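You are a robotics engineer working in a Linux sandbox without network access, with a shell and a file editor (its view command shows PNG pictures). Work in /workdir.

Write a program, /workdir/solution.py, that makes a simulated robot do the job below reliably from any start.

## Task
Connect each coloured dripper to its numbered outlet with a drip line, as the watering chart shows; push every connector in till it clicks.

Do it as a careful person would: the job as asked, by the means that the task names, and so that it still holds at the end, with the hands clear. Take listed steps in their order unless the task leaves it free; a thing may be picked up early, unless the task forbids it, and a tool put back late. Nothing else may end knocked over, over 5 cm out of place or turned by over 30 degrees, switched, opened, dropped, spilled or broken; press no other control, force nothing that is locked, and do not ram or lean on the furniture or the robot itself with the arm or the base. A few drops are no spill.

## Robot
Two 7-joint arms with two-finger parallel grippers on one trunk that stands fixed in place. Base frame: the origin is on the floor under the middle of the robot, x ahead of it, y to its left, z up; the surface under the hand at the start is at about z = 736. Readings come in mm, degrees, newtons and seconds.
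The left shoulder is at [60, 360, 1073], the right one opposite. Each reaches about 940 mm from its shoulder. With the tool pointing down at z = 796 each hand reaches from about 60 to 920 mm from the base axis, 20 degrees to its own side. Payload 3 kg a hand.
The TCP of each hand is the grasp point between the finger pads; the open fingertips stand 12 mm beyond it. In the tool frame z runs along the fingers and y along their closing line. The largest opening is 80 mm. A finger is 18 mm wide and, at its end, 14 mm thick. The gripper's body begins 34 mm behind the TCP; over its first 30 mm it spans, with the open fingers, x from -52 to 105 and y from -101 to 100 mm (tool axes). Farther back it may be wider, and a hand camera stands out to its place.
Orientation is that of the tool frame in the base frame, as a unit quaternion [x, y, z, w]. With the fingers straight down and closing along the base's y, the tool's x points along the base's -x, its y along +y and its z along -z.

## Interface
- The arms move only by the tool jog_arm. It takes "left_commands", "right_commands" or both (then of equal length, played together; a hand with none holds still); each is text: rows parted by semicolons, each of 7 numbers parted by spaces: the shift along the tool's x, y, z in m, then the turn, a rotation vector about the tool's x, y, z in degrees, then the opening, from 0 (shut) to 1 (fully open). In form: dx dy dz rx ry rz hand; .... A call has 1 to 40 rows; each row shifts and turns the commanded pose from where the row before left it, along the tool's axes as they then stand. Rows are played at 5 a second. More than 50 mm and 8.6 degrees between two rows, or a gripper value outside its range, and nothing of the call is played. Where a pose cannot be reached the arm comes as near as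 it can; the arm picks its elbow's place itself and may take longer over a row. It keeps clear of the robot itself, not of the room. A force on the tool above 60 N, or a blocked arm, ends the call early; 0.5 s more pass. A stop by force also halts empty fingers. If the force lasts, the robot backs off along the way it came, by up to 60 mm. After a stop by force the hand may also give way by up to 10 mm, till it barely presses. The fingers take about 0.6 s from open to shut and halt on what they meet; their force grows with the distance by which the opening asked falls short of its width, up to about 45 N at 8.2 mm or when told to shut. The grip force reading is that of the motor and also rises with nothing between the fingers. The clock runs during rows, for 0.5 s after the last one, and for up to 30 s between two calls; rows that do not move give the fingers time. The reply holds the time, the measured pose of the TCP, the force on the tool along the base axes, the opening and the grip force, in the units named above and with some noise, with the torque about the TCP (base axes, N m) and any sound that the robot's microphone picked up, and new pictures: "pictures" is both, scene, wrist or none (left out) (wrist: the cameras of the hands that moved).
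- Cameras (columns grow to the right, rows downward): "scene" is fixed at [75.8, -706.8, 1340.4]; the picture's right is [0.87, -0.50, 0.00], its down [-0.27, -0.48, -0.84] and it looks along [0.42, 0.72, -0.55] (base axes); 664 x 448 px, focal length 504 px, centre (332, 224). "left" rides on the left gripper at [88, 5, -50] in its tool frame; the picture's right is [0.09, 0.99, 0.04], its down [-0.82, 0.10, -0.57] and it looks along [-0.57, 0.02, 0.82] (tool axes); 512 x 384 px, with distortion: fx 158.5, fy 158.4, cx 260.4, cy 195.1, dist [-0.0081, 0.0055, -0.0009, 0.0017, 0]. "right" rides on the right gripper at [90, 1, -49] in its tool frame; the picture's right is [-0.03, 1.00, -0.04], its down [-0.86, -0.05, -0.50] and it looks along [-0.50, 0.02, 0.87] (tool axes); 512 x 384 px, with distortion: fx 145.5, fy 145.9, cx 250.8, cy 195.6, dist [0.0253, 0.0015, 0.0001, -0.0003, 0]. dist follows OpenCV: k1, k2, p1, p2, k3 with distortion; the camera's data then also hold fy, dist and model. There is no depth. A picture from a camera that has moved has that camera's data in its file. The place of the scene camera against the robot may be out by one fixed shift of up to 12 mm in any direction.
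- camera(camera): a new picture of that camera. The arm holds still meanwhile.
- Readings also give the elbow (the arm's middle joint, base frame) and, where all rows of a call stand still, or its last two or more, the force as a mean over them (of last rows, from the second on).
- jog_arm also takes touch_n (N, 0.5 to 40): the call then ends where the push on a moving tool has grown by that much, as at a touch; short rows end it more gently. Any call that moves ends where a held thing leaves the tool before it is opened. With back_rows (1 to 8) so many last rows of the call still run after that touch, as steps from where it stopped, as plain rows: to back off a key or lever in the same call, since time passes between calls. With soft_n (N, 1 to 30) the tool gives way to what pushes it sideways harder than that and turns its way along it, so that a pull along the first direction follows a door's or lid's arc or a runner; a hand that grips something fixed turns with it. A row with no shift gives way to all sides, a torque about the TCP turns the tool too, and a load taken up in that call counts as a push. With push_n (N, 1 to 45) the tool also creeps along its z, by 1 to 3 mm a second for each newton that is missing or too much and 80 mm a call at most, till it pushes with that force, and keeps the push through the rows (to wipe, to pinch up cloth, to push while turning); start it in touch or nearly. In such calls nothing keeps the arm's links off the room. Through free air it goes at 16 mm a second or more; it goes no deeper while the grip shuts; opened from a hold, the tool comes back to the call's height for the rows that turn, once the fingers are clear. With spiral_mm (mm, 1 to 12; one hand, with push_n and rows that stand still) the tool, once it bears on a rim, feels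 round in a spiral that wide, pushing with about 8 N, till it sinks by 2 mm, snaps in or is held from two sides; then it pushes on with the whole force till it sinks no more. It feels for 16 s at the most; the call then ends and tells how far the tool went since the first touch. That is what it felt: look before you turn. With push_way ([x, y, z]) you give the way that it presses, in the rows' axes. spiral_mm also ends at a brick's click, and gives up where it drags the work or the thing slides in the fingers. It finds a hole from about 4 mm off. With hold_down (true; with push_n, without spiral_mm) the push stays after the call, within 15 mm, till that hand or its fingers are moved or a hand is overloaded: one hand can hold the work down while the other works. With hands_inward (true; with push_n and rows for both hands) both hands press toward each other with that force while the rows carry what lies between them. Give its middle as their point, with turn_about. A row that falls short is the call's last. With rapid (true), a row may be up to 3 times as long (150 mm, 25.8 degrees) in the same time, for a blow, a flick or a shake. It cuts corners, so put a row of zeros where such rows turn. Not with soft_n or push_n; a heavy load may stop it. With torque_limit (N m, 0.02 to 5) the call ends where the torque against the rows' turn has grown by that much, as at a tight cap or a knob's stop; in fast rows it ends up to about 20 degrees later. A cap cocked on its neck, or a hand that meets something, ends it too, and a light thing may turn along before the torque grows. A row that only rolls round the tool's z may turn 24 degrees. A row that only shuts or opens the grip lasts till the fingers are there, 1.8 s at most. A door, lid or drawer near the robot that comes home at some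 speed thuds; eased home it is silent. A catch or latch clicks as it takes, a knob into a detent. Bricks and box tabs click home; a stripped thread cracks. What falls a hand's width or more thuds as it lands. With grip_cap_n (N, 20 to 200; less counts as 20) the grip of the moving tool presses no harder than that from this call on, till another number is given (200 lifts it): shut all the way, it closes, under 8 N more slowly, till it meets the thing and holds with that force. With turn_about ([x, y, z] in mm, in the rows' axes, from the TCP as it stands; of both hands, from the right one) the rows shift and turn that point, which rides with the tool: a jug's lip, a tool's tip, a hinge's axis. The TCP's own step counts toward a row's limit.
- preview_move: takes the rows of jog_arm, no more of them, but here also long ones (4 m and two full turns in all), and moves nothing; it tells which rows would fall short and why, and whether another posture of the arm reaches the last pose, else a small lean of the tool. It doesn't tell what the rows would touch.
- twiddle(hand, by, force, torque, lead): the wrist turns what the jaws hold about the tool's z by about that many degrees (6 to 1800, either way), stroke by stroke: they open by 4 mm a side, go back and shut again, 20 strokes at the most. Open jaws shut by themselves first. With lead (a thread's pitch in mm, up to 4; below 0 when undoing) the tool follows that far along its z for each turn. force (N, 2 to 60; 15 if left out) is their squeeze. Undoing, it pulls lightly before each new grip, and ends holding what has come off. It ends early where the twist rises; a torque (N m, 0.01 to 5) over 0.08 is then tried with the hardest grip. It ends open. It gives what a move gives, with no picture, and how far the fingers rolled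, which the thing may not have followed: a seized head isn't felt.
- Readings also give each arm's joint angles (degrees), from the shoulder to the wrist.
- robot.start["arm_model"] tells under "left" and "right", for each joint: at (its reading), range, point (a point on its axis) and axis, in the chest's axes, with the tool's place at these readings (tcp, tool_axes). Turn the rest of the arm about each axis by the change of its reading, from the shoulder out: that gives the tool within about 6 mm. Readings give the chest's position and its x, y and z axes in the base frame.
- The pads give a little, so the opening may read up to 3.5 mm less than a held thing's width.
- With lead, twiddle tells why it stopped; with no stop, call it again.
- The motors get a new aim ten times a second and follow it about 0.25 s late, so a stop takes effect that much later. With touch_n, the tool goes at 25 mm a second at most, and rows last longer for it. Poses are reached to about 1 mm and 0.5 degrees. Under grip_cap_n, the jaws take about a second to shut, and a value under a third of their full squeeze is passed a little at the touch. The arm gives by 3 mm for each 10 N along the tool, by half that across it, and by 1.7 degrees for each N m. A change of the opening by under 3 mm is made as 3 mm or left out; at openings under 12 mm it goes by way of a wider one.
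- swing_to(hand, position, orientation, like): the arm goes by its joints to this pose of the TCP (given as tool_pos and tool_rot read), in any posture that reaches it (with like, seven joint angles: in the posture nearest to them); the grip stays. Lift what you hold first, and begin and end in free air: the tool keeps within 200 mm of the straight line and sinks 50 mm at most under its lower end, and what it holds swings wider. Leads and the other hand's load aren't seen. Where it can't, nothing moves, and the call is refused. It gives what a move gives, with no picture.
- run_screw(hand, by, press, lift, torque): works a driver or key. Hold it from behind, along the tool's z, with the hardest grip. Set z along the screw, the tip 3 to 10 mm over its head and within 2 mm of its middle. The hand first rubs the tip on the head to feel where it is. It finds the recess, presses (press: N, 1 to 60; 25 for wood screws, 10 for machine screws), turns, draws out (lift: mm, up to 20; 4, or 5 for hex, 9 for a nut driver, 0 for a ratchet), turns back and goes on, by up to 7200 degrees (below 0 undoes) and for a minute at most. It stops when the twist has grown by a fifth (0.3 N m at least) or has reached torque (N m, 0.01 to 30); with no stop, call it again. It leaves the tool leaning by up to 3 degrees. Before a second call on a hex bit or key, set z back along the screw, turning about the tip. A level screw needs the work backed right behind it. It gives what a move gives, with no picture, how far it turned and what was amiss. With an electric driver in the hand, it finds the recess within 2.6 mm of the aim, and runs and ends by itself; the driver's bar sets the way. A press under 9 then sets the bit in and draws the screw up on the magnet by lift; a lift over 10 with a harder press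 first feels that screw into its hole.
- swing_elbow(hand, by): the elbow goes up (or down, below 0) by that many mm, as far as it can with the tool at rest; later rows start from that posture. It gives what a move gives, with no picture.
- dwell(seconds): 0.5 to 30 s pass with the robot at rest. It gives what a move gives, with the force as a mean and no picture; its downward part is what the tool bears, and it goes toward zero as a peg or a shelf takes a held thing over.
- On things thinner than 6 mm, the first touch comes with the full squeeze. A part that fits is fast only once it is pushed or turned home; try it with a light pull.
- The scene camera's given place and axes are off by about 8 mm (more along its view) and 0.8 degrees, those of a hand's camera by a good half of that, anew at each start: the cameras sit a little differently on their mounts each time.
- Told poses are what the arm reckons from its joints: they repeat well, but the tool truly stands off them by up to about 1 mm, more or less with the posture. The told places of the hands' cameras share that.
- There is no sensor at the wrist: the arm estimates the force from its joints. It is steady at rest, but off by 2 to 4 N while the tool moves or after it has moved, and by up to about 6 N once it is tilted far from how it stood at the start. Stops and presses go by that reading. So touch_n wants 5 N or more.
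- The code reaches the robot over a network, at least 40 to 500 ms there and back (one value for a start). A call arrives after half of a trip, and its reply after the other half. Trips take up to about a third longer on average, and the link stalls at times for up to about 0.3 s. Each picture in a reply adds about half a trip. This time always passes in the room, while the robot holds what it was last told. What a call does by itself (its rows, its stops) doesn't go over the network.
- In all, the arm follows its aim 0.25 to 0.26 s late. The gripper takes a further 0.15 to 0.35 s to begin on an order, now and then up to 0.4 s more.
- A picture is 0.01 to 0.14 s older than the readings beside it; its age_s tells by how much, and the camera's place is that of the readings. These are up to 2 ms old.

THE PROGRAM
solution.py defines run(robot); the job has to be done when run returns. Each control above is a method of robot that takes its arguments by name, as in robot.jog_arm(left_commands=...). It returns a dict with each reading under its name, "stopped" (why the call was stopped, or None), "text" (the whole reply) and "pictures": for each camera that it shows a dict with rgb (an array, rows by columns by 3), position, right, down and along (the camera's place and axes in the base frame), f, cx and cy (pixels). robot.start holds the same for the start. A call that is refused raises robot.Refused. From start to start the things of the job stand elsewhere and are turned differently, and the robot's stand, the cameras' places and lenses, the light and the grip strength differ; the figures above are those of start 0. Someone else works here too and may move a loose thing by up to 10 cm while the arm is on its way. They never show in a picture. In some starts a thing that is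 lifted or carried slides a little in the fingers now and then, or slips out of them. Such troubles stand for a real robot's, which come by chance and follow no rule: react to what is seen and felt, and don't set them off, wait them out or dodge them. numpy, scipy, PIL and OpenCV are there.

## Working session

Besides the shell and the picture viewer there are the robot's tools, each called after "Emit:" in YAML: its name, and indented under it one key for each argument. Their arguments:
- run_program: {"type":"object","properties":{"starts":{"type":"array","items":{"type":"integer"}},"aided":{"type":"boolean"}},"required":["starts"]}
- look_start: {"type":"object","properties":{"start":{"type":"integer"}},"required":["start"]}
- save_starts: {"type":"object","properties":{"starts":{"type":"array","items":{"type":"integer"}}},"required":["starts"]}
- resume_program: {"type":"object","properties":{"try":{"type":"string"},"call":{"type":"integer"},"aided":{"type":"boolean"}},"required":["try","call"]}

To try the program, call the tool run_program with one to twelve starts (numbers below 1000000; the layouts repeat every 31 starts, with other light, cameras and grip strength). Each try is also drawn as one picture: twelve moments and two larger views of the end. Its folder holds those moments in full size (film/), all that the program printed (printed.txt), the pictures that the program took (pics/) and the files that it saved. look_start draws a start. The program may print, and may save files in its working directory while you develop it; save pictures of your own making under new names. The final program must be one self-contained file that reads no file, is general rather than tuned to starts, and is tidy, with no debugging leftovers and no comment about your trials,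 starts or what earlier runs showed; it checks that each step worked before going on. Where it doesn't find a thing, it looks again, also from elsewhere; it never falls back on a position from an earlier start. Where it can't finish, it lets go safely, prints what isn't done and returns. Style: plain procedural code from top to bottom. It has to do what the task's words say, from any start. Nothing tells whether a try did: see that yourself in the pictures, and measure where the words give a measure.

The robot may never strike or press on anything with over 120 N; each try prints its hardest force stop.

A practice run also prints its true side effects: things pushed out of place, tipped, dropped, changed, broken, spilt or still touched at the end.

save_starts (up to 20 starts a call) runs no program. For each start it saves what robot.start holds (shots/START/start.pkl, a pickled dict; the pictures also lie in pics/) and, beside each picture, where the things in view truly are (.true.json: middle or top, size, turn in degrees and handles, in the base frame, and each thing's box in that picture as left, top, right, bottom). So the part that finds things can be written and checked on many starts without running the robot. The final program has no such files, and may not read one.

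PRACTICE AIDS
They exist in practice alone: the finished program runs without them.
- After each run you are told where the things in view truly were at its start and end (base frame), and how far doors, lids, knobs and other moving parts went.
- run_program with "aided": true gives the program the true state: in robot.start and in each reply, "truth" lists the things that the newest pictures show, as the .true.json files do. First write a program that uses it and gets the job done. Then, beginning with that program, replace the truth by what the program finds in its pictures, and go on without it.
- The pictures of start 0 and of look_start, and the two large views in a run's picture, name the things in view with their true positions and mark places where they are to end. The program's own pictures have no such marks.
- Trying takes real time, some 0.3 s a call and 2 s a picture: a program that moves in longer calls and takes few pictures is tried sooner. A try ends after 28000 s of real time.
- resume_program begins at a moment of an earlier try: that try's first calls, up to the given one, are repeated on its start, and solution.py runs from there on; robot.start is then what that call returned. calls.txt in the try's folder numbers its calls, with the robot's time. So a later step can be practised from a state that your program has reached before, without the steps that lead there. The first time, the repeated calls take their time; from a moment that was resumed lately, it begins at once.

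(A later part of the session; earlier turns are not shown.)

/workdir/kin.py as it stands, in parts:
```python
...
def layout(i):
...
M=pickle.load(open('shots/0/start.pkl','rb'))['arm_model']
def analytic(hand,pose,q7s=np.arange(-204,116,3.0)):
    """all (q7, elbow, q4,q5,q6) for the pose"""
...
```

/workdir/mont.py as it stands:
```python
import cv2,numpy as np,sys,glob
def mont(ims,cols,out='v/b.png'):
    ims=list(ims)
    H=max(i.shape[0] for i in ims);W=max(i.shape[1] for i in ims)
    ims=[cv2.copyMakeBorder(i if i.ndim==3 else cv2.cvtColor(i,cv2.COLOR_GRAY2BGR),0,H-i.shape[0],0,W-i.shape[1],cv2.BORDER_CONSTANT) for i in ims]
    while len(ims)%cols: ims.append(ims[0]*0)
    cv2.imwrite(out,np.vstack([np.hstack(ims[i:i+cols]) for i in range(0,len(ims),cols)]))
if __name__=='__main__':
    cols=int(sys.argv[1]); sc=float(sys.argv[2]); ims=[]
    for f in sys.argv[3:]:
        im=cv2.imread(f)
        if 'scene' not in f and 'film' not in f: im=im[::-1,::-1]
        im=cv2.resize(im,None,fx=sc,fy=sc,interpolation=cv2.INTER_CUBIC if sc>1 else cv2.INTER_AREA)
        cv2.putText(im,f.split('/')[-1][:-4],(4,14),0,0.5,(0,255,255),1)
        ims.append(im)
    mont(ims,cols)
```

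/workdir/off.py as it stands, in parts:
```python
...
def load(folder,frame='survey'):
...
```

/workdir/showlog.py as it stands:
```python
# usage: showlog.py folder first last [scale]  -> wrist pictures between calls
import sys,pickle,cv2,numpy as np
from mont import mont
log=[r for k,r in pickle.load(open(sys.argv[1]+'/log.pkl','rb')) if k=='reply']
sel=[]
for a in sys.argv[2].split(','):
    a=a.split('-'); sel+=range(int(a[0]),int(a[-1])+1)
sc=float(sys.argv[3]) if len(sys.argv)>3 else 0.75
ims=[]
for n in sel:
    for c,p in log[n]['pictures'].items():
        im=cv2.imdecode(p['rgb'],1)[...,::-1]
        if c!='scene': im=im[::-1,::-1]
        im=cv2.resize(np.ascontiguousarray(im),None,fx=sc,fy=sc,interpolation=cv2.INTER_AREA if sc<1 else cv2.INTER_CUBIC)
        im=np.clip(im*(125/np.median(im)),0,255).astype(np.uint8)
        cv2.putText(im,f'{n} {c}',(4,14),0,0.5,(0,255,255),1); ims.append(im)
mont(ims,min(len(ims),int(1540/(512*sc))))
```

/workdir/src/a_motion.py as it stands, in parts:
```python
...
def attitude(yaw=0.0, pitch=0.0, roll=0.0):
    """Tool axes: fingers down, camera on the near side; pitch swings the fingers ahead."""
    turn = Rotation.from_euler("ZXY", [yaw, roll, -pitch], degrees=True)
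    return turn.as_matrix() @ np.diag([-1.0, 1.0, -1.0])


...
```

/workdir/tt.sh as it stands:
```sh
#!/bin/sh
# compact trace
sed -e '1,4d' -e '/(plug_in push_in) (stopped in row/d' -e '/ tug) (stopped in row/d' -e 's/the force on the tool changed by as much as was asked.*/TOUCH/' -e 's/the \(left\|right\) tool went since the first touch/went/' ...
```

```bash
cd /workdir && python3 showlog.py runs/014_start5 29,30,31,414,461,462 1.0; ./tt.sh runs/014_start5 200 | awk -F'[# ]' '$2>=475' | head -30
```

```text
#475 t1143.6 survey left ([-76 340 6 53 89])
#475 t1143.6 ranked ((-265 None 340))
#475 t1143.6 rake left [-76.2 340.1 5.9] 52.78 at -124.25 241.51 room 8.00
#478 t1151.6 .. (take rake) (stopped in row 7 (left hand): TOUCH
#478 t1151.6 down 5.34 [1. 0.3 4.1]
#487 t1166.5 survey left ([-84 346 5 57 86])
#487 t1166.5 ranked ((-416 None 346))
#487 t1166.5 rake left [-83.6 346. 5.5] 57.48 at -119.30 242.42 room 8.00
#490 t1174.4 down 2.74 [3.5 0.7 5.2]
#491 t1176.5 .. (take rake) (stopped in row 7 (left hand): TOUCH
#499 t1188.1 survey left ([-89 351 6 59 84])
#499 t1188.1 ranked ((-287 None 350))
#499 t1188.1 rake left [-89.4 350.8 5.8] 58.77 at -122.42 241.62 room 8.00
#502 t1196.0 down 2.34 [3.1 1.1 4.7]
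#511 t1210.7 survey left ([-93 356 6 57 82])
#511 t1210.7 ranked ((-308 None 355))
#511 t1210.7 rake left [-93.4 355.7 6.3] 56.59 at -129.31 240.48 room 8.00
#514 t1218.5 down 2.44 [3.9 1.6 3.3]
#523 t1234.1 survey left ([-99 356 7 54 85])
#523 t1234.1 ranked ((-309 None 356))
#523 t1234.1 rake left [-98.8 356.5 7. ] 54.25 at -152.92 241.62 room 8.00
#526 t1241.9 .. (take rake) (stopped in row 8 (left hand): TOUCH
#526 t1241.9 down 5.24 [0.4 0.4 2.6]
#535 t1256.9 survey left ([-99 358 7 56 87])
#535 t1256.9 ranked ()
#540 t1264.6 parked left [ -5. -8. 7. 152. 2. 36. -2.]
#545 t1273.8 survey right ([ -20 -144 7 -75 87])
#545 t1273.8 ranked ((-14 None -143))
#545 t1273.8 rake right [ -20.5 -143.8 7.2] -74.71 at -39.46 -34.96 room 4.00
#547 t1279.5 .. (take rake) (stopped in row 6 (right hand): TOUCH
```

View /workdir/v/b.png

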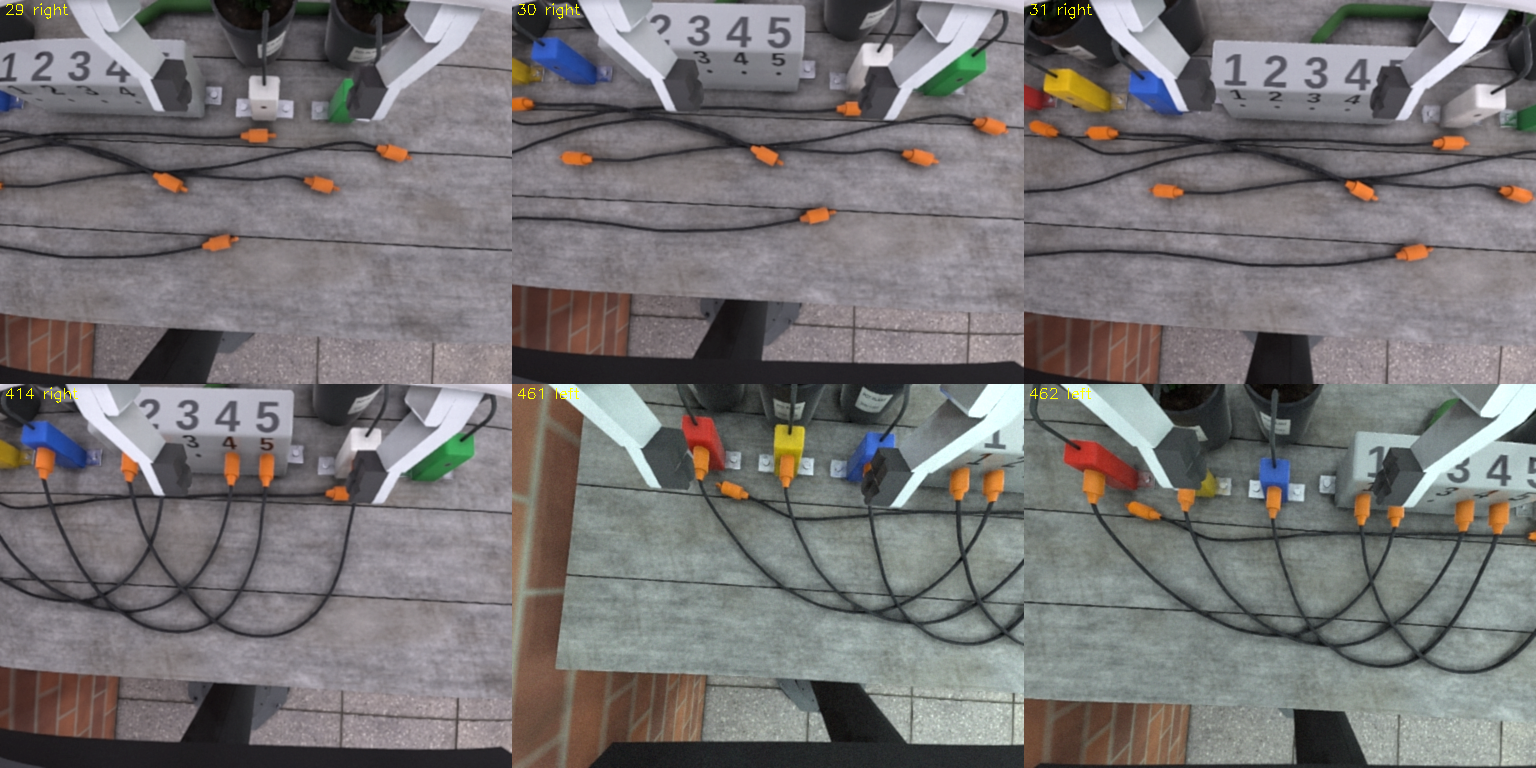

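```bash
cd /workdir && python3 - <<'E'
from kin import *
for i in list(range(31))+[48,51,5000]:
    try: o,yaw,L=layout(i)
    except KeyError: continue
    R=[d for d in L if d['rel'][1]<60]
    print(i,' '.join(f"({d['rel'][0]:.0f},{d['rel'][1]:.0f},{d['ryaw']:.0f})" for d in R))
E
cat tr.py | head -30
```

```text
0 (-200,-181,-87) (-101,-210,-85) (-63,-296,-88) (-196,-307,-113) (-121,-378,-82)
1 (-163,-145,-85) (-238,-162,-93) (-68,-201,-79) (-149,-267,-93) (-207,-373,-102)
2 (-41,-105,-88) (-127,-152,-77) (-169,-167,-102) (-109,-234,-111) (-41,-264,-86)
3 (-32,-52,-94) (-95,-166,-92) (-235,-174,-86) (-84,-264,-92) (-191,-286,-106)
5 (-87,-67,-114) (-160,-133,-75) (-21,-176,-86) (-82,-259,-103) (-39,-349,-106)
6 (-82,-134,-103) (-197,-203,-83) (-142,-203,-92) (-189,-361,-92) (2,-370,-68)
7 (-95,-73,-84) (-181,-100,-62) (-59,-201,-106) (-54,-293,-114) (-71,-380,-78)
8 (-237,-163,-105) (-105,-167,-94) (-183,-209,-108) (-249,-282,-123) (-29,-319,-90)
9 
10 (-143,-66,-55) (-85,-132,-96) (-213,-152,-76) (-91,-222,-110) (-172,-257,-90)
11 (-252,-95,-107) (-183,-212,-85) (-96,-241,-88) (-178,-299,-144) (-27,-333,-79)
12 (-10,-79,-82) (-19,-209,-61) (-174,-226,-53) (-62,-232,-79) (-130,-253,-79)
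13 (-250,-64,-105) (-97,-164,-63) (-237,-211,-97) (-69,-245,-89) (43,-347,-45)
14 (-232,-133,-120) (-243,-209,-106) (-35,-225,-81) (-150,-273,-101) (-187,-322,-104)
15 (-131,-80,-129) (-232,-102,-83) (-9,-164,-86) (-155,-164,-84) (-101,-214,-127)
16 (-223,-67,-131) (-151,-112,-118) (-165,-180,-114) (-72,-300,-76) (-129,-360,-103)
19 (-155,-104,-93) (-219,-161,-93) (-75,-207,-72) (-183,-285,49) (-196,-320,-93)
21 (-29,-130,-101) (-153,-159,-89) (-217,-178,-93) (-56,-250,-67) (-221,-257,-87)
22 (-187,-11,-69) (-22,-178,-83) (-151,-227,-105) (-43,-253,-72) (-74,-349,-71)
23 (-197,-173,-91) (-190,-210,-141) (-30,-232,-88) (-73,-261,-116) (-162,-378,-94)
24 (-246,-84,-95) (-96,-141,-90) (-37,-235,-103) (-197,-269,-90) (-172,-329,-119)
25 (-145,-97,-99) (-245,-131,-60) (-207,-258,-111) (-146,-270,-96) (-77,-387,-119)
26 (-34,-117,-95) (-251,-155,-98) (-51,-193,-60) (-119,-204,-63) (-170,-333,-89)
27 
29 (-307,-35,-156) (-21,-58,-87) (-248,-109,-82) (-43,-310,-85) (-139,-342,-102)
48 (-83,-145,-98) (-244,-149,-65) (-31,-240,-89) (-140,-278,-131) (-207,-285,-117)
51 (98,-22,-4) (-25,-81,-93) (-108,-121,-120) (-215,-144,-62) (-26,-300,-74) (-92,-378,-94)
5000 (-115,-48,-49) (-32,-125,-108) (-142,-149,-123) (-200,-252,-70) (-31,-282,-93)
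import json,sys,glob
def things(i):
    out={}
    for f in sorted(glob.glob(f'shots/{i}/pics/*.true.json'),reverse=True):
        for t in json.load(open(f))['things']:
            out.setdefault((t['name'],tuple(t.get('centre',t.get('top',[])))),t)
    return list(out.values())
if __name__=='__main__':
  for i in sys.argv[1:]:
    print(i,' '.join(f"{t['centre']}y{t['yaw']:.0f}t{t['tilt']}".replace('.0','').replace(' ','') for t in things(i) if t['name']=='line connector'), {(t['name'],str(t.get('size'))) for t in things(i)})
```

```bash
cd /workdir && for s in 0 13 19 20; do echo "== $s"; ./tt.sh runs/014_start$s 170 | grep -E "=====|spot|MISHAP|OOR|survey left" | head -16; done; python3 - <<'E'
from kin import *
print(M['left']['range'],M['right']['range'])
for dx,dy in ((330,-480),(300,-550),(230,-500),(230,-400),(230,-600),(300,-620)):
    t=[]
    for yaw in (70,80,90,100,110):
        p=np.array([60+dx,360+dy,736+16.])
        s=analytic('left',(p,attitude(yaw,15)),np.arange(-200,113,2.0))
        if s:
            b=max(s,key=lambda x:x[1][2]); t.append(f"{yaw}: {(b[1]-[60,360,1073]).astype(int)} q5 {b[3]:.0f} q6 {b[4]:.0f}")
        else: t.append(f'{yaw}: --')
    print(dx,dy,round(np.degrees(np.arctan2(dy,dx))),' | '.join(t))
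E
```

```text
== 0
#26 t53.3 ===== red
#41 t87.7 spot [-126. 8.9 4. ] room 26.00 worth 26.18
#57 t148.5 survey left ([-134 7 8 90 88] [-135 147 8 110 89])
#110 t301.7 ===== yellow
#125 t337.8 spot [-215. -21.8 4. ] room 45.31 worth 44.56
#141 t400.8 survey left ([-218 -24 8 86 88] [-135 148 8 108 90] [-104 -212 8 -83 88])
#187 t516.4 ===== blue
#202 t548.7 spot [-215. 3.7 4. ] room 45.18 worth 45.07
#218 t615.1 survey left ([-218 6 8 95 89])
#264 t735.7 ===== white
#279 t765.7 spot [-215. -77.4 4. ] room 45.25 worth 43.45
#295 t828.8 survey left ([-216 -98 8 101 87])
#300 t841.8 .. (take grasp) (left hand OOR: row 2 (row 2: joint 2, 7 at its end (1 is at the shoulder); short by 6.0 mm and 1.0 d)
#300 t841.8 MISHAP white the fingers did not get down beside the connector
#309 t867.7 survey left ([-204 -24 8 97 89] [-31 238 8 83 88])
#314 t876.7 spot [-143. -137. 4.] room 45.00 worth 42.26
== 13
#26 t61.9 ===== red
#41 t100.0 spot [-193. -176.6 4. ] room 38.05 worth 34.52
#57 t173.2 survey left ([-256 -70 7 -107 89] [-197 -178 8 93 88] [ -78 -250 8 -87 87] [-105 -170 7 -62 87])
#60 t181.4 .. (take grasp) (left hand OOR: row 12 (row 12: joint 7 at its end (1 is at the shoulder); short by 4.0 mm and 6.0 de)
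#60 t181.4 MISHAP red a connector is out of reach
#69 t213.1 survey left ([-221 -176 8 108 90] [-47 153 8 103 89] [-257 -70 7 -110 89] [-105 -170 8 -65 89])
#74 t223.3 spot [-137. 110.4 4. ] room 45.00 worth 47.21
#90 t297.0 survey left ([-140 107 8 92 88] [-257 -70 8 -109 90] [-97 288 8 91 90])
#98 t315.7 spot [-203. -106.3 4. ] room 45.18 worth 16.99
#106 t342.3 survey left ([-47 153 8 104 89] [-97 288 8 91 90] [-257 -70 8 -109 90])
#116 t365.9 survey left ([-131 156 8 87 90] [-101 281 8 69 90] [-257 -69 8 -109 90])
#116 t365.9 MISHAP red the other end of the line cannot be taken
#125 t386.0 survey left ([-257 -70 7 -110 89] [-131 156 8 87 90] [-105 -169 8 -65 89] [-200 -96 7 45 89])
#130 t396.1 spot [-171. -167.9 4. ] room 45.00 worth 41.64
#146 t461.4 survey left ([-256 -70 8 -108 89] [-171 -171 8 93 88] [ -76 -245 8 -85 88] [-104 -170 8 -62 87])
#149 t470.0 .. (take grasp) (left hand OOR: row 12 (row 12: joint 2, 7 at its end (1 is at the shoulder); short by 2.0 mm and 4.0)
== 19
#29 t63.9 ===== red
#44 t99.8 spot [-123. -256. 4.] room 35.51 worth 29.99
#60 t170.0 survey left ([-186 -292 8 -103 91] [-199 -327 7 -94 91] [ -80 -213 7 -72 91] [-160 -111 8 -91 92] [-129 -255 7 88 90])
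#61 t172.7 .. (look_down look_from) (left hand OOR: row 2 (row 2: joint 4 at its end (1 is at the shoulder); short by 37.0 mm and 8.0 deg)
#62 t173.6 .. (look_down look_from) (left hand OOR: row 1 (row 1: joint 4 at its end (1 is at the shoulder); short by 29.0 mm and 3.0 deg)
#63 t175.7 .. (take grasp) (left hand OOR: row 1 (row 1: joint 4 at its end (1 is at the shoulder); short by 6.0 mm and 6.0 degr)
#63 t175.7 MISHAP red a connector is out of reach
#64 t176.8 .. (park withdraw) (left hand OOR: row 2 (row 2: joint 4 at its end (1 is at the shoulder); short by 21.0 mm and 0.0 deg)
#65 t177.7 .. (park withdraw) (left hand OOR: row 1 (row 1: joint 4 at its end (1 is at the shoulder); short by 8.0 mm and 7.0 degr)
#67 t182.0 .. (lay_down park) (left hand OOR: row 1 (row 1: joint 4 at its end (1 is at the shoulder); short by 37.0 mm and 1.0 deg)
#69 t184.4 .. (park unwind) (left hand OOR: row 1 (row 1: joint 4 at its end (1 is at the shoulder); short by 37.0 mm and 1.0 deg)
#75 t212.3 survey left ([-152 -238 8 108 93] [-160 -112 8 -92 92] [ -80 -213 8 -73 91])
#80 t221.7 spot [-223. 80.4 4. ] room 40.00 worth 37.34
#96 t291.6 survey left ([-226 77 7 91 91] [-178 213 8 90 92] [-97 239 8 87 91] [-160 -111 8 -92 92])
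#139 t403.6 ===== yellow
#154 t439.7 spot [-223. 79.6 4. ] room 40.00 worth 37.33
== 20
#26 t59.7 ===== red
#41 t93.7 spot [-175. 20.8 4. ] room 45.12 worth 45.42
#57 t155.5 survey left ([-24 -91 8 -90 90] [-218 -149 7 -69 89] [-154 22 8 96 90])
#100 t274.1 ===== yellow
#128 t339.3 spot [-182. -4.6 4. ] room 45.22 worth 44.91
#144 t405.5 survey left ([-218 -150 7 -68 89] [-179 -8 8 91 89] [-24 -93 8 -79 91])
#190 t522.3 ===== blue
#231 t613.9 spot [-188. -60.2 4. ] room 45.00 worth 43.80
#247 t676.9 survey left ([-25 -93 8 -80 90] [-190 -60 7 104 89])
#250 t684.2 .. (take grasp) (left hand OOR: row 14 (row 14: joint 7 at its end (1 is at the shoulder); short by 4.0 mm and 6.0 de)
#250 t684.2 MISHAP blue a connector is out of reach
#259 t710.5 survey left ([-170 15 7 92 90] [-24 -93 7 -80 89] [-158 221 7 107 86])
#264 t720.7 spot [-222. -32.3 4. ] room 43.42 worth 39.50
#280 t787.3 survey left ([-221 -33 7 104 89] [-24 -93 8 -80 91])
#283 t794.8 .. (take grasp) (left hand OOR: row 14 (row 14: the arm would meet the robot's body; short by 6.0 mm and 8.0 degrees))
#283 t794.8 MISHAP blue a connector is out of reach
[[-164.0, 164.0], [-99.0, 99.0], [-164.0, 164.0], [6.0, 174.0], [-164.0, 164.0], [-33.0, 179.0], [-209.0, 119.0]] [[-164.0, 164.0], [-99.0, 99.0], [-164.0, 164.0], [6.0, 174.0], [-164.0, 164.0], [-33.0, 179.0], [-209.0, 119.0]]
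330 -480 -55 70: [ 228 -165  164] q5 -48 q6 52 | 80: [ 193 -194  177] q5 -32 q6 47 | 90: [ 163 -216  182] q5 -18 q6 46 | 100: [ 144 -230  181] q5 -6 q6 46 | 110: [ 151 -226  179] q5 -5 q6 47
300 -550 -61 70: [ 206 -211  138] q5 -43 q6 56 | 80: [ 168 -235  150] q5 -26 q6 53 | 90: [ 135 -254  153] q5 -10 q6 52 | 100: [ 132 -257  151] q5 -5 q6 53 | 110: [ 138 -255  149] q5 -3 q6 54
230 -500 -65 70: [ 144 -216  197] q5 -31 q6 43 | 80: [ 114 -231  199] q5 -17 q6 42 | 90: [ 104 -236  199] q5 -9 q6 43 | 100: [ 104 -237  197] q5 -5 q6 44 | 110: [ 103 -238  197] q5 -0 q6 44
230 -400 -60 70: [ 136 -177  237] q5 -34 q6 33 | 80: [ 114 -190  238] q5 -21 q6 32 | 90: [ 102 -198  238] q5 -11 q6 32 | 100: [ 105 -197  237] q5 -8 q6 33 | 110: [ 108 -196  236] q5 -4 q6 34
230 -600 -69 70: [ 150 -256  135] q5 -31 q6 56 | 80: [ 113 -272  140] q5 -15 q6 54 | 90: [  98 -278  139] q5 -6 q6 55 | 100: [ 104 -277  137] q5 -4 q6 56 | 110: [ 109 -275  136] q5 -2 q6 56
300 -620 -64 70: [ 206 -241   75] q5 -49 q6 68 | 80: [ 165 -265   94] q5 -27 q6 63 | 90: [ 130 -283   96] q5 -8 q6 62 | 100: [ 134 -282   93] q5 -5 q6 63 | 110: [ 137 -281   91] q5 -3 q6 64
```

```bash
cd /workdir && python3 - <<'E'
from kin import *
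for pitch,roll in ((15,0),(0,0),(25,0),(15,10),(15,-10)):
  print('pitch',pitch,'roll',roll)
  for dx,dy in ((330,-330),(330,-480),(300,-550),(230,-400),(230,-300)):
    t=[]
    for yaw in (70,80,90,100,110,120):
        p=np.array([60+dx,360+dy,736+16.])
        s=analytic('left',(p,attitude(yaw,pitch,roll)),np.arange(0,117,2.0))
        if s:
            b=max(s,key=lambda x:x[1][2]); t.append(f"{yaw}: {(b[1]-[60,360,1073]).astype(int)}")
        else: t.append(f'{yaw}: --')
    print(dx,dy,round(np.degrees(np.arctan2(dy,dx))),' | '.join(t))
E
```

```text
pitch 15 roll 0
330 -330 -45 70: [  71 -224  226] | 80: [  50 -240  215] | 90: [  23 -259  197] | 100: [ -12 -280  166] | 110: [ -65 -305   96] | 120: --
330 -480 -55 70: [  33 -283  159] | 80: [  -2 -299  129] | 90: [ -45 -315   72] | 100: -- | 110: -- | 120: --
300 -550 -61 70: [  -5 -306  112] | 80: [ -46 -317   58] | 90: -- | 100: -- | 110: -- | 120: --
230 -400 -60 70: [ -29 -248  209] | 80: [ -64 -260  186] | 90: [-111 -271  142] | 100: [-183 -270    8] | 110: -- | 120: --
230 -300 -53 70: [   5 -214  246] | 80: [ -16 -224  236] | 90: [ -46 -237  219] | 100: [ -91 -253  184] | 110: [-172 -265   80] | 120: --
pitch 0 roll 0
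330 -330 -45 70: [ 151 -155  244] | 80: [ 137 -168  243] | 90: [ 117 -186  240] | 100: [  93 -207  234] | 110: [  56 -233  221] | 120: [ -15 -274  175]
330 -480 -55 70: [ 117 -231  197] | 80: [  83 -251  190] | 90: [  41 -273  172] | 100: [ -23 -300  126] | 110: -- | 120: --
300 -550 -61 70: [  75 -268  169] | 80: [  30 -287  151] | 90: [ -31 -306  107] | 100: -- | 110: -- | 120: --
230 -400 -60 70: [  77 -202  243] | 80: [  51 -215  239] | 90: [  18 -229  231] | 100: [ -35 -247  210] | 110: -- | 120: --
230 -300 -53 70: [ 108 -155  265] | 80: [  96 -164  264] | 90: [  82 -175  263] | 100: [  62 -187  259] | 110: [  29 -205  252] | 120: [ -64 -238  213]
pitch 25 roll 0
330 -330 -45 70: [  16 -261  194] | 80: [  -2 -275  175] | 90: [ -26 -291  145] | 100: [ -56 -307   95] | 110: [ -91 -313   -6] | 120: --
330 -480 -55 70: [ -10 -305  115] | 80: [ -37 -316   70] | 90: [ -62 -320  -12] | 100: -- | 110: -- | 120: --
300 -550 -61 70: [ -37 -319   57] | 80: [ -58 -320  -21] | 90: -- | 100: -- | 110: -- | 120: --
230 -400 -60 70: [ -89 -267  164] | 80: [-119 -276  126] | 90: [-155 -281   59] | 100: -- | 110: -- | 120: --
230 -300 -53 70: [ -61 -241  211] | 80: [ -83 -250  191] | 90: [-113 -261  158] | 100: [-153 -271   97] | 110: -- | 120: --
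pitch 15 roll 10
330 -330 -45 70: [ 111 -204  228] | 80: [  94 -221  221] | 90: [  72 -239  209] | 100: [  46 -260  191] | 110: [   8 -286  156] | 120: [ -54 -316   57]
330 -480 -55 70: [  79 -272  161] | 80: [  48 -290  141] | 90: [  10 -309  104] | 100: [ -39 -324    8] | 110: -- | 120: --
300 -550 -61 70: [  42 -302  116] | 80: [   5 -316   80] | 90: [ -40 -323  -24] | 100: -- | 110: -- | 120: --
230 -400 -60 70: [  20 -241  218] | 80: [  -7 -254  204] | 90: [ -43 -268  180] | 100: [ -95 -284  128] | 110: -- | 120: --
230 -300 -53 70: [  48 -200  253] | 80: [  32 -210  247] | 90: [  12 -223  237] | 100: [ -16 -239  221] | 110: [ -62 -260  186] | 120: [-165 -280   25]
pitch 15 roll -10
330 -330 -45 70: [  33 -244  214] | 80: [   7 -258  199] | 90: [ -27 -275  172] | 100: [ -77 -294  118] | 110: -- | 120: --
330 -480 -55 70: [ -13 -292  144] | 80: [ -54 -305  102] | 90: [-103 -309    5] | 100: -- | 110: -- | 120: --
300 -550 -61 70: [ -54 -308   92] | 80: [ -98 -311    9] | 90: -- | 100: -- | 110: -- | 120: --
230 -400 -60 70: [ -79 -253  189] | 80: [-123 -260  153] | 90: [-186 -259   67] | 100: -- | 110: -- | 120: --
230 -300 -53 70: [ -34 -227  231] | 80: [ -64 -235  216] | 90: [-110 -245  185] | 100: [-186 -248  101] | 110: -- | 120: --
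```

```bash
cd /workdir && cat > pushstat.py <<'E'
import sys,pickle,re,glob,numpy as np
from scipy.spatial.transform import Rotation as R
np.set_printoptions(precision=1,suppress=True,linewidth=250,sign=' ')
for f in sys.argv[1:]:
    L=pickle.load(open(f+'/log.pkl','rb')); m=None; prev=None; n=-1
    for k,r in L:
        if k=='mark': m=r[1]; continue
        n+=1
        if 'left_tool_pos' not in r: continue
        kw=r['call'][1]
        if 'push_n' in kw:
            h='left' if 'left_commands' in kw else 'right'
            O,A=m['origin'],m['axes']
            p0=(np.array(prev[h+'_tool_pos'])-O)@A; p1=(np.array(r[h+'_tool_pos'])-O)@A
            port=min(m['ports'],key=lambda p:abs(m['ports'][p][1]-p1[1])); P=m['ports'][port]
            w=re.search(r'first touch: (\[.*?\])',r['text'])
            w=np.array(eval(w.group(1)))@A if w else np.zeros(3)
            print(f[-7:],n,h[0],str(port)[:3].ljust(3),'start',p0-P,'touch',p1-w-P,'end',p1-P,'F',np.array(r[h+'_wrist_force'])@A,'%.1fs'%(r['time']-prev['time']),r.get('heard'),r[h+'_gripper_force'])
        prev=r
E
python3 pushstat.py runs/014_start{0,5,9,19,20}
```

```text
_start0 77 l red start [-32.6  -0.8  11.8] touch [-25.3  -0.3  11.7] end [-18.3   0.   14.4] F [ 0.1 -0.   0.2] 16.9s None 44.9
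_start0 98 r 2   start [-32.7   0.3   7.7] touch [-25.3  -0.1   7.1] end [-16.3  -0.6   8.1] F [-5.5 -3.8  2.2] 13.4s snap 45.3
_start0 161 l yel start [-31.9  -0.4   6.9] touch [-23.3  -0.5   5.9] end [-14.8  -0.1   6.9] F [-2.9 -0.4  3. ] 4.8s snap 45.6
_start0 175 r 4   start [-33.4   0.4   7.7] touch [-25.2   0.3   7.7] end [-15.9   0.1   8.6] F [-1.   0.   0.6] 6.0s snap 44.9
_start0 238 l blu start [-31.7   0.8   6.8] touch [-21.1   0.1   6.4] end [-12.1  -0.5   7.6] F [-3.5  1.6  3.3] 7.0s snap 45.2
_start0 252 r 5   start [-32.5   0.2   6.5] touch [-24.6   0.4   6.1] end [-15.5  -0.2   7.6] F [-4.6 -2.4  2.2] 8.7s snap 45.2
_start5 77 l red start [-32.7  -0.7   7.4] touch [-22.5  -0.6   7.7] end [-10.6  -0.2   8.5] F [-3.3  0.6  3.2] 5.5s snap 28.0
_start5 91 r 2   start [-33.4   0.4   7.8] touch [-24.5   0.3   6.4] end [-16.2   0.5   6.8] F [ 0.3  0.6 -1.3] 3.9s snap 27.8
_start5 183 l yel start [-32.2  -0.1   7.2] touch [-21.6   0.2   6.5] end [-15.1   0.3   7. ] F [-0.5 -0.2  1.2] 5.1s snap 28.8
_start5 197 r 4   start [-33.2   0.6   7.4] touch [-23.5   0.2   6.7] end [-16.5   0.4   7.8] F [-0.1 -0.1  0.9] 5.0s snap 27.9
_start5 270 l blu start [-32.4  -0.6   6.3] touch [-20.9  -0.2   6.5] end [-14.5  -0.1   6.9] F [-3.2 -1.8  1. ] 4.7s snap 27.5
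_start5 284 r 5   start [-32.9  -0.2   8. ] touch [-22.5  -0.1   7.2] end [-15.3   0.1   7.9] F [-3.2 -0.7 -0.9] 4.6s snap 28.5
_start5 373 l 1   start [-33.4  -0.1   7.5] touch [-21.6  -0.3   6.8] end [-10.   -0.1   7.5] F [-4.5 -0.7  1.1] 5.8s snap 28.4
_start5 387 r whi start [-32.3   0.1   6.8] touch [-23.8  -0.2   6.3] end [-9.5 -0.2  7.3] F [-3.9 -0.6  4.8] 5.5s snap 27.8
_start9 77 l red start [-32.3  -0.2   6.3] touch [-22.8  -0.6   6.5] end [-13.9  -1.1   7.8] F [-3.9 -1.3  1.9] 8.8s snap 56.0
_start9 91 r 2   start [-34.   -0.5   8.8] touch [-27.9  -0.7   7.5] end [-16.8  -0.8   7.4] F [-3.1  0.3  0.8] 4.6s snap 56.0
_start9 151 l yel start [-33.3  -1.    7. ] touch [-24.5  -0.8   6.5] end [-15.1  -0.5   7.9] F [-7.4 -0.7  2. ] 14.6s snap 55.7
_start9 165 r 4   start [-32.4   0.    9.2] touch [-25.9  -0.6   7.5] end [-16.1  -1.4   9.7] F [-5.7 -0.   2.5] 9.6s snap 55.8
_start9 264 l blu start [-32.6  -0.5   7.5] touch [-24.4  -0.4   7.1] end [-14.7  -0.4   9.3] F [-9.1 -0.1  3.3] 8.1s snap 55.8
_start9 278 r 5   start [-32.8  -0.1   8.2] touch [-27.2   0.2   8.1] end [-15.8  -0.5   8.2] F [-4.2  1.   2.6] 5.8s snap 56.5
_start9 360 l 1   start [-32.9   0.2   8. ] touch [-24.4  -0.4   6.4] end [-15.1  -1.4   7.7] F [-8.4  1.8  2.4] 9.3s snap 55.9
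_start9 374 r whi start [-33.1   0.2   7.3] touch [-26.8  -0.1   7. ] end [-17.6  -0.3   8.2] F [-4.   0.1 -0.7] 9.5s snap 55.8
_start9 502 l 3   start [-34.1  -0.5   7. ] touch [-25.   -0.4   5.9] end [-15.6  -0.2   6.8] F [-7.5  1.9  4.1] 11.5s snap 55.8
_start9 516 r gre start [-32.8   0.    7.6] touch [-26.6   0.1   6.9] end [-17.6  -0.1   7.9] F [-1.4  0.6  0.9] 8.5s snap 55.9
start19 116 l red start [-31.9  -0.    7.3] touch [-25.6  -0.3   6.1] end [-16.2  -0.6   6.7] F [-2.6  2.7 -1.3] 6.3s snap 58.3
start19 130 r 2   start [-32.5   0.    6.7] touch [-26.3  -0.2   5.9] end [-17.1  -0.9   7.3] F [-5.2 -3.2  2. ] 8.5s snap 58.0
start19 190 l yel start [-33.1  -0.5   6.8] touch [-26.8  -0.5   6.8] end [-15.8   0.1   6. ] F [-4.4 -0.2  4. ] 5.0s snap 57.6
start19 204 r 4   start [-32.5  -0.1   7.6] touch [-26.5  -0.2   6.5] end [-16.6  -0.4   8.5] F [-7.2 -3.4  3.1] 9.4s snap 57.9
start19 264 l blu start [-33.5  -0.    7.7] touch [-27.3   0.1   7.6] end [-16.1   0.4   6.5] F [-5.7 -0.9  2.7] 6.9s snap 58.0
start19 278 r 5   start [-33.6  -0.    8.1] touch [-27.5   0.5   8. ] end [-24.8   0.2   8.4] F [-5.4  7.3 -8.4] 17.7s None 58.2
start19 355 l 1   start [-33.4  -0.4   7.7] touch [-28.3  -0.3   7.6] end [-17.    0.3   7.3] F [-5.4  2.6  3.6] 6.5s snap 58.1
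start19 369 r whi start [-33.4   1.1   7.4] touch [-26.3   0.4   7.1] end [-17.1   0.3   8.3] F [-5.4 -2.2 -0.9] 6.0s snap 57.9
start20 77 l red start [-33.   -0.2   9.7] touch [-23.9   0.1   9. ] end [-11.4  -0.4  10.2] F [-1.8 -0.4  0.9] 10.8s snap 38.9
start20 91 r 2   start [-32.6  -0.6   6.5] touch [-23.   -0.3   5.7] end [-16.7  -0.    6.9] F [-4.6 -2.1  4.6] 10.2s snap 39.3
start20 164 l yel start [-32.7   0.5   9.9] touch [-25.5   0.1   9.3] end [-16.4  -0.1  10.6] F [-4.   1.   1.6] 4.9s snap 39.2
start20 178 r 4   start [-33.8   0.1   7.4] touch [-27.   -0.3   6.1] end [-16.7  -0.5   7.5] F [-1.8  0.3  2.1] 5.0s snap 38.6
```

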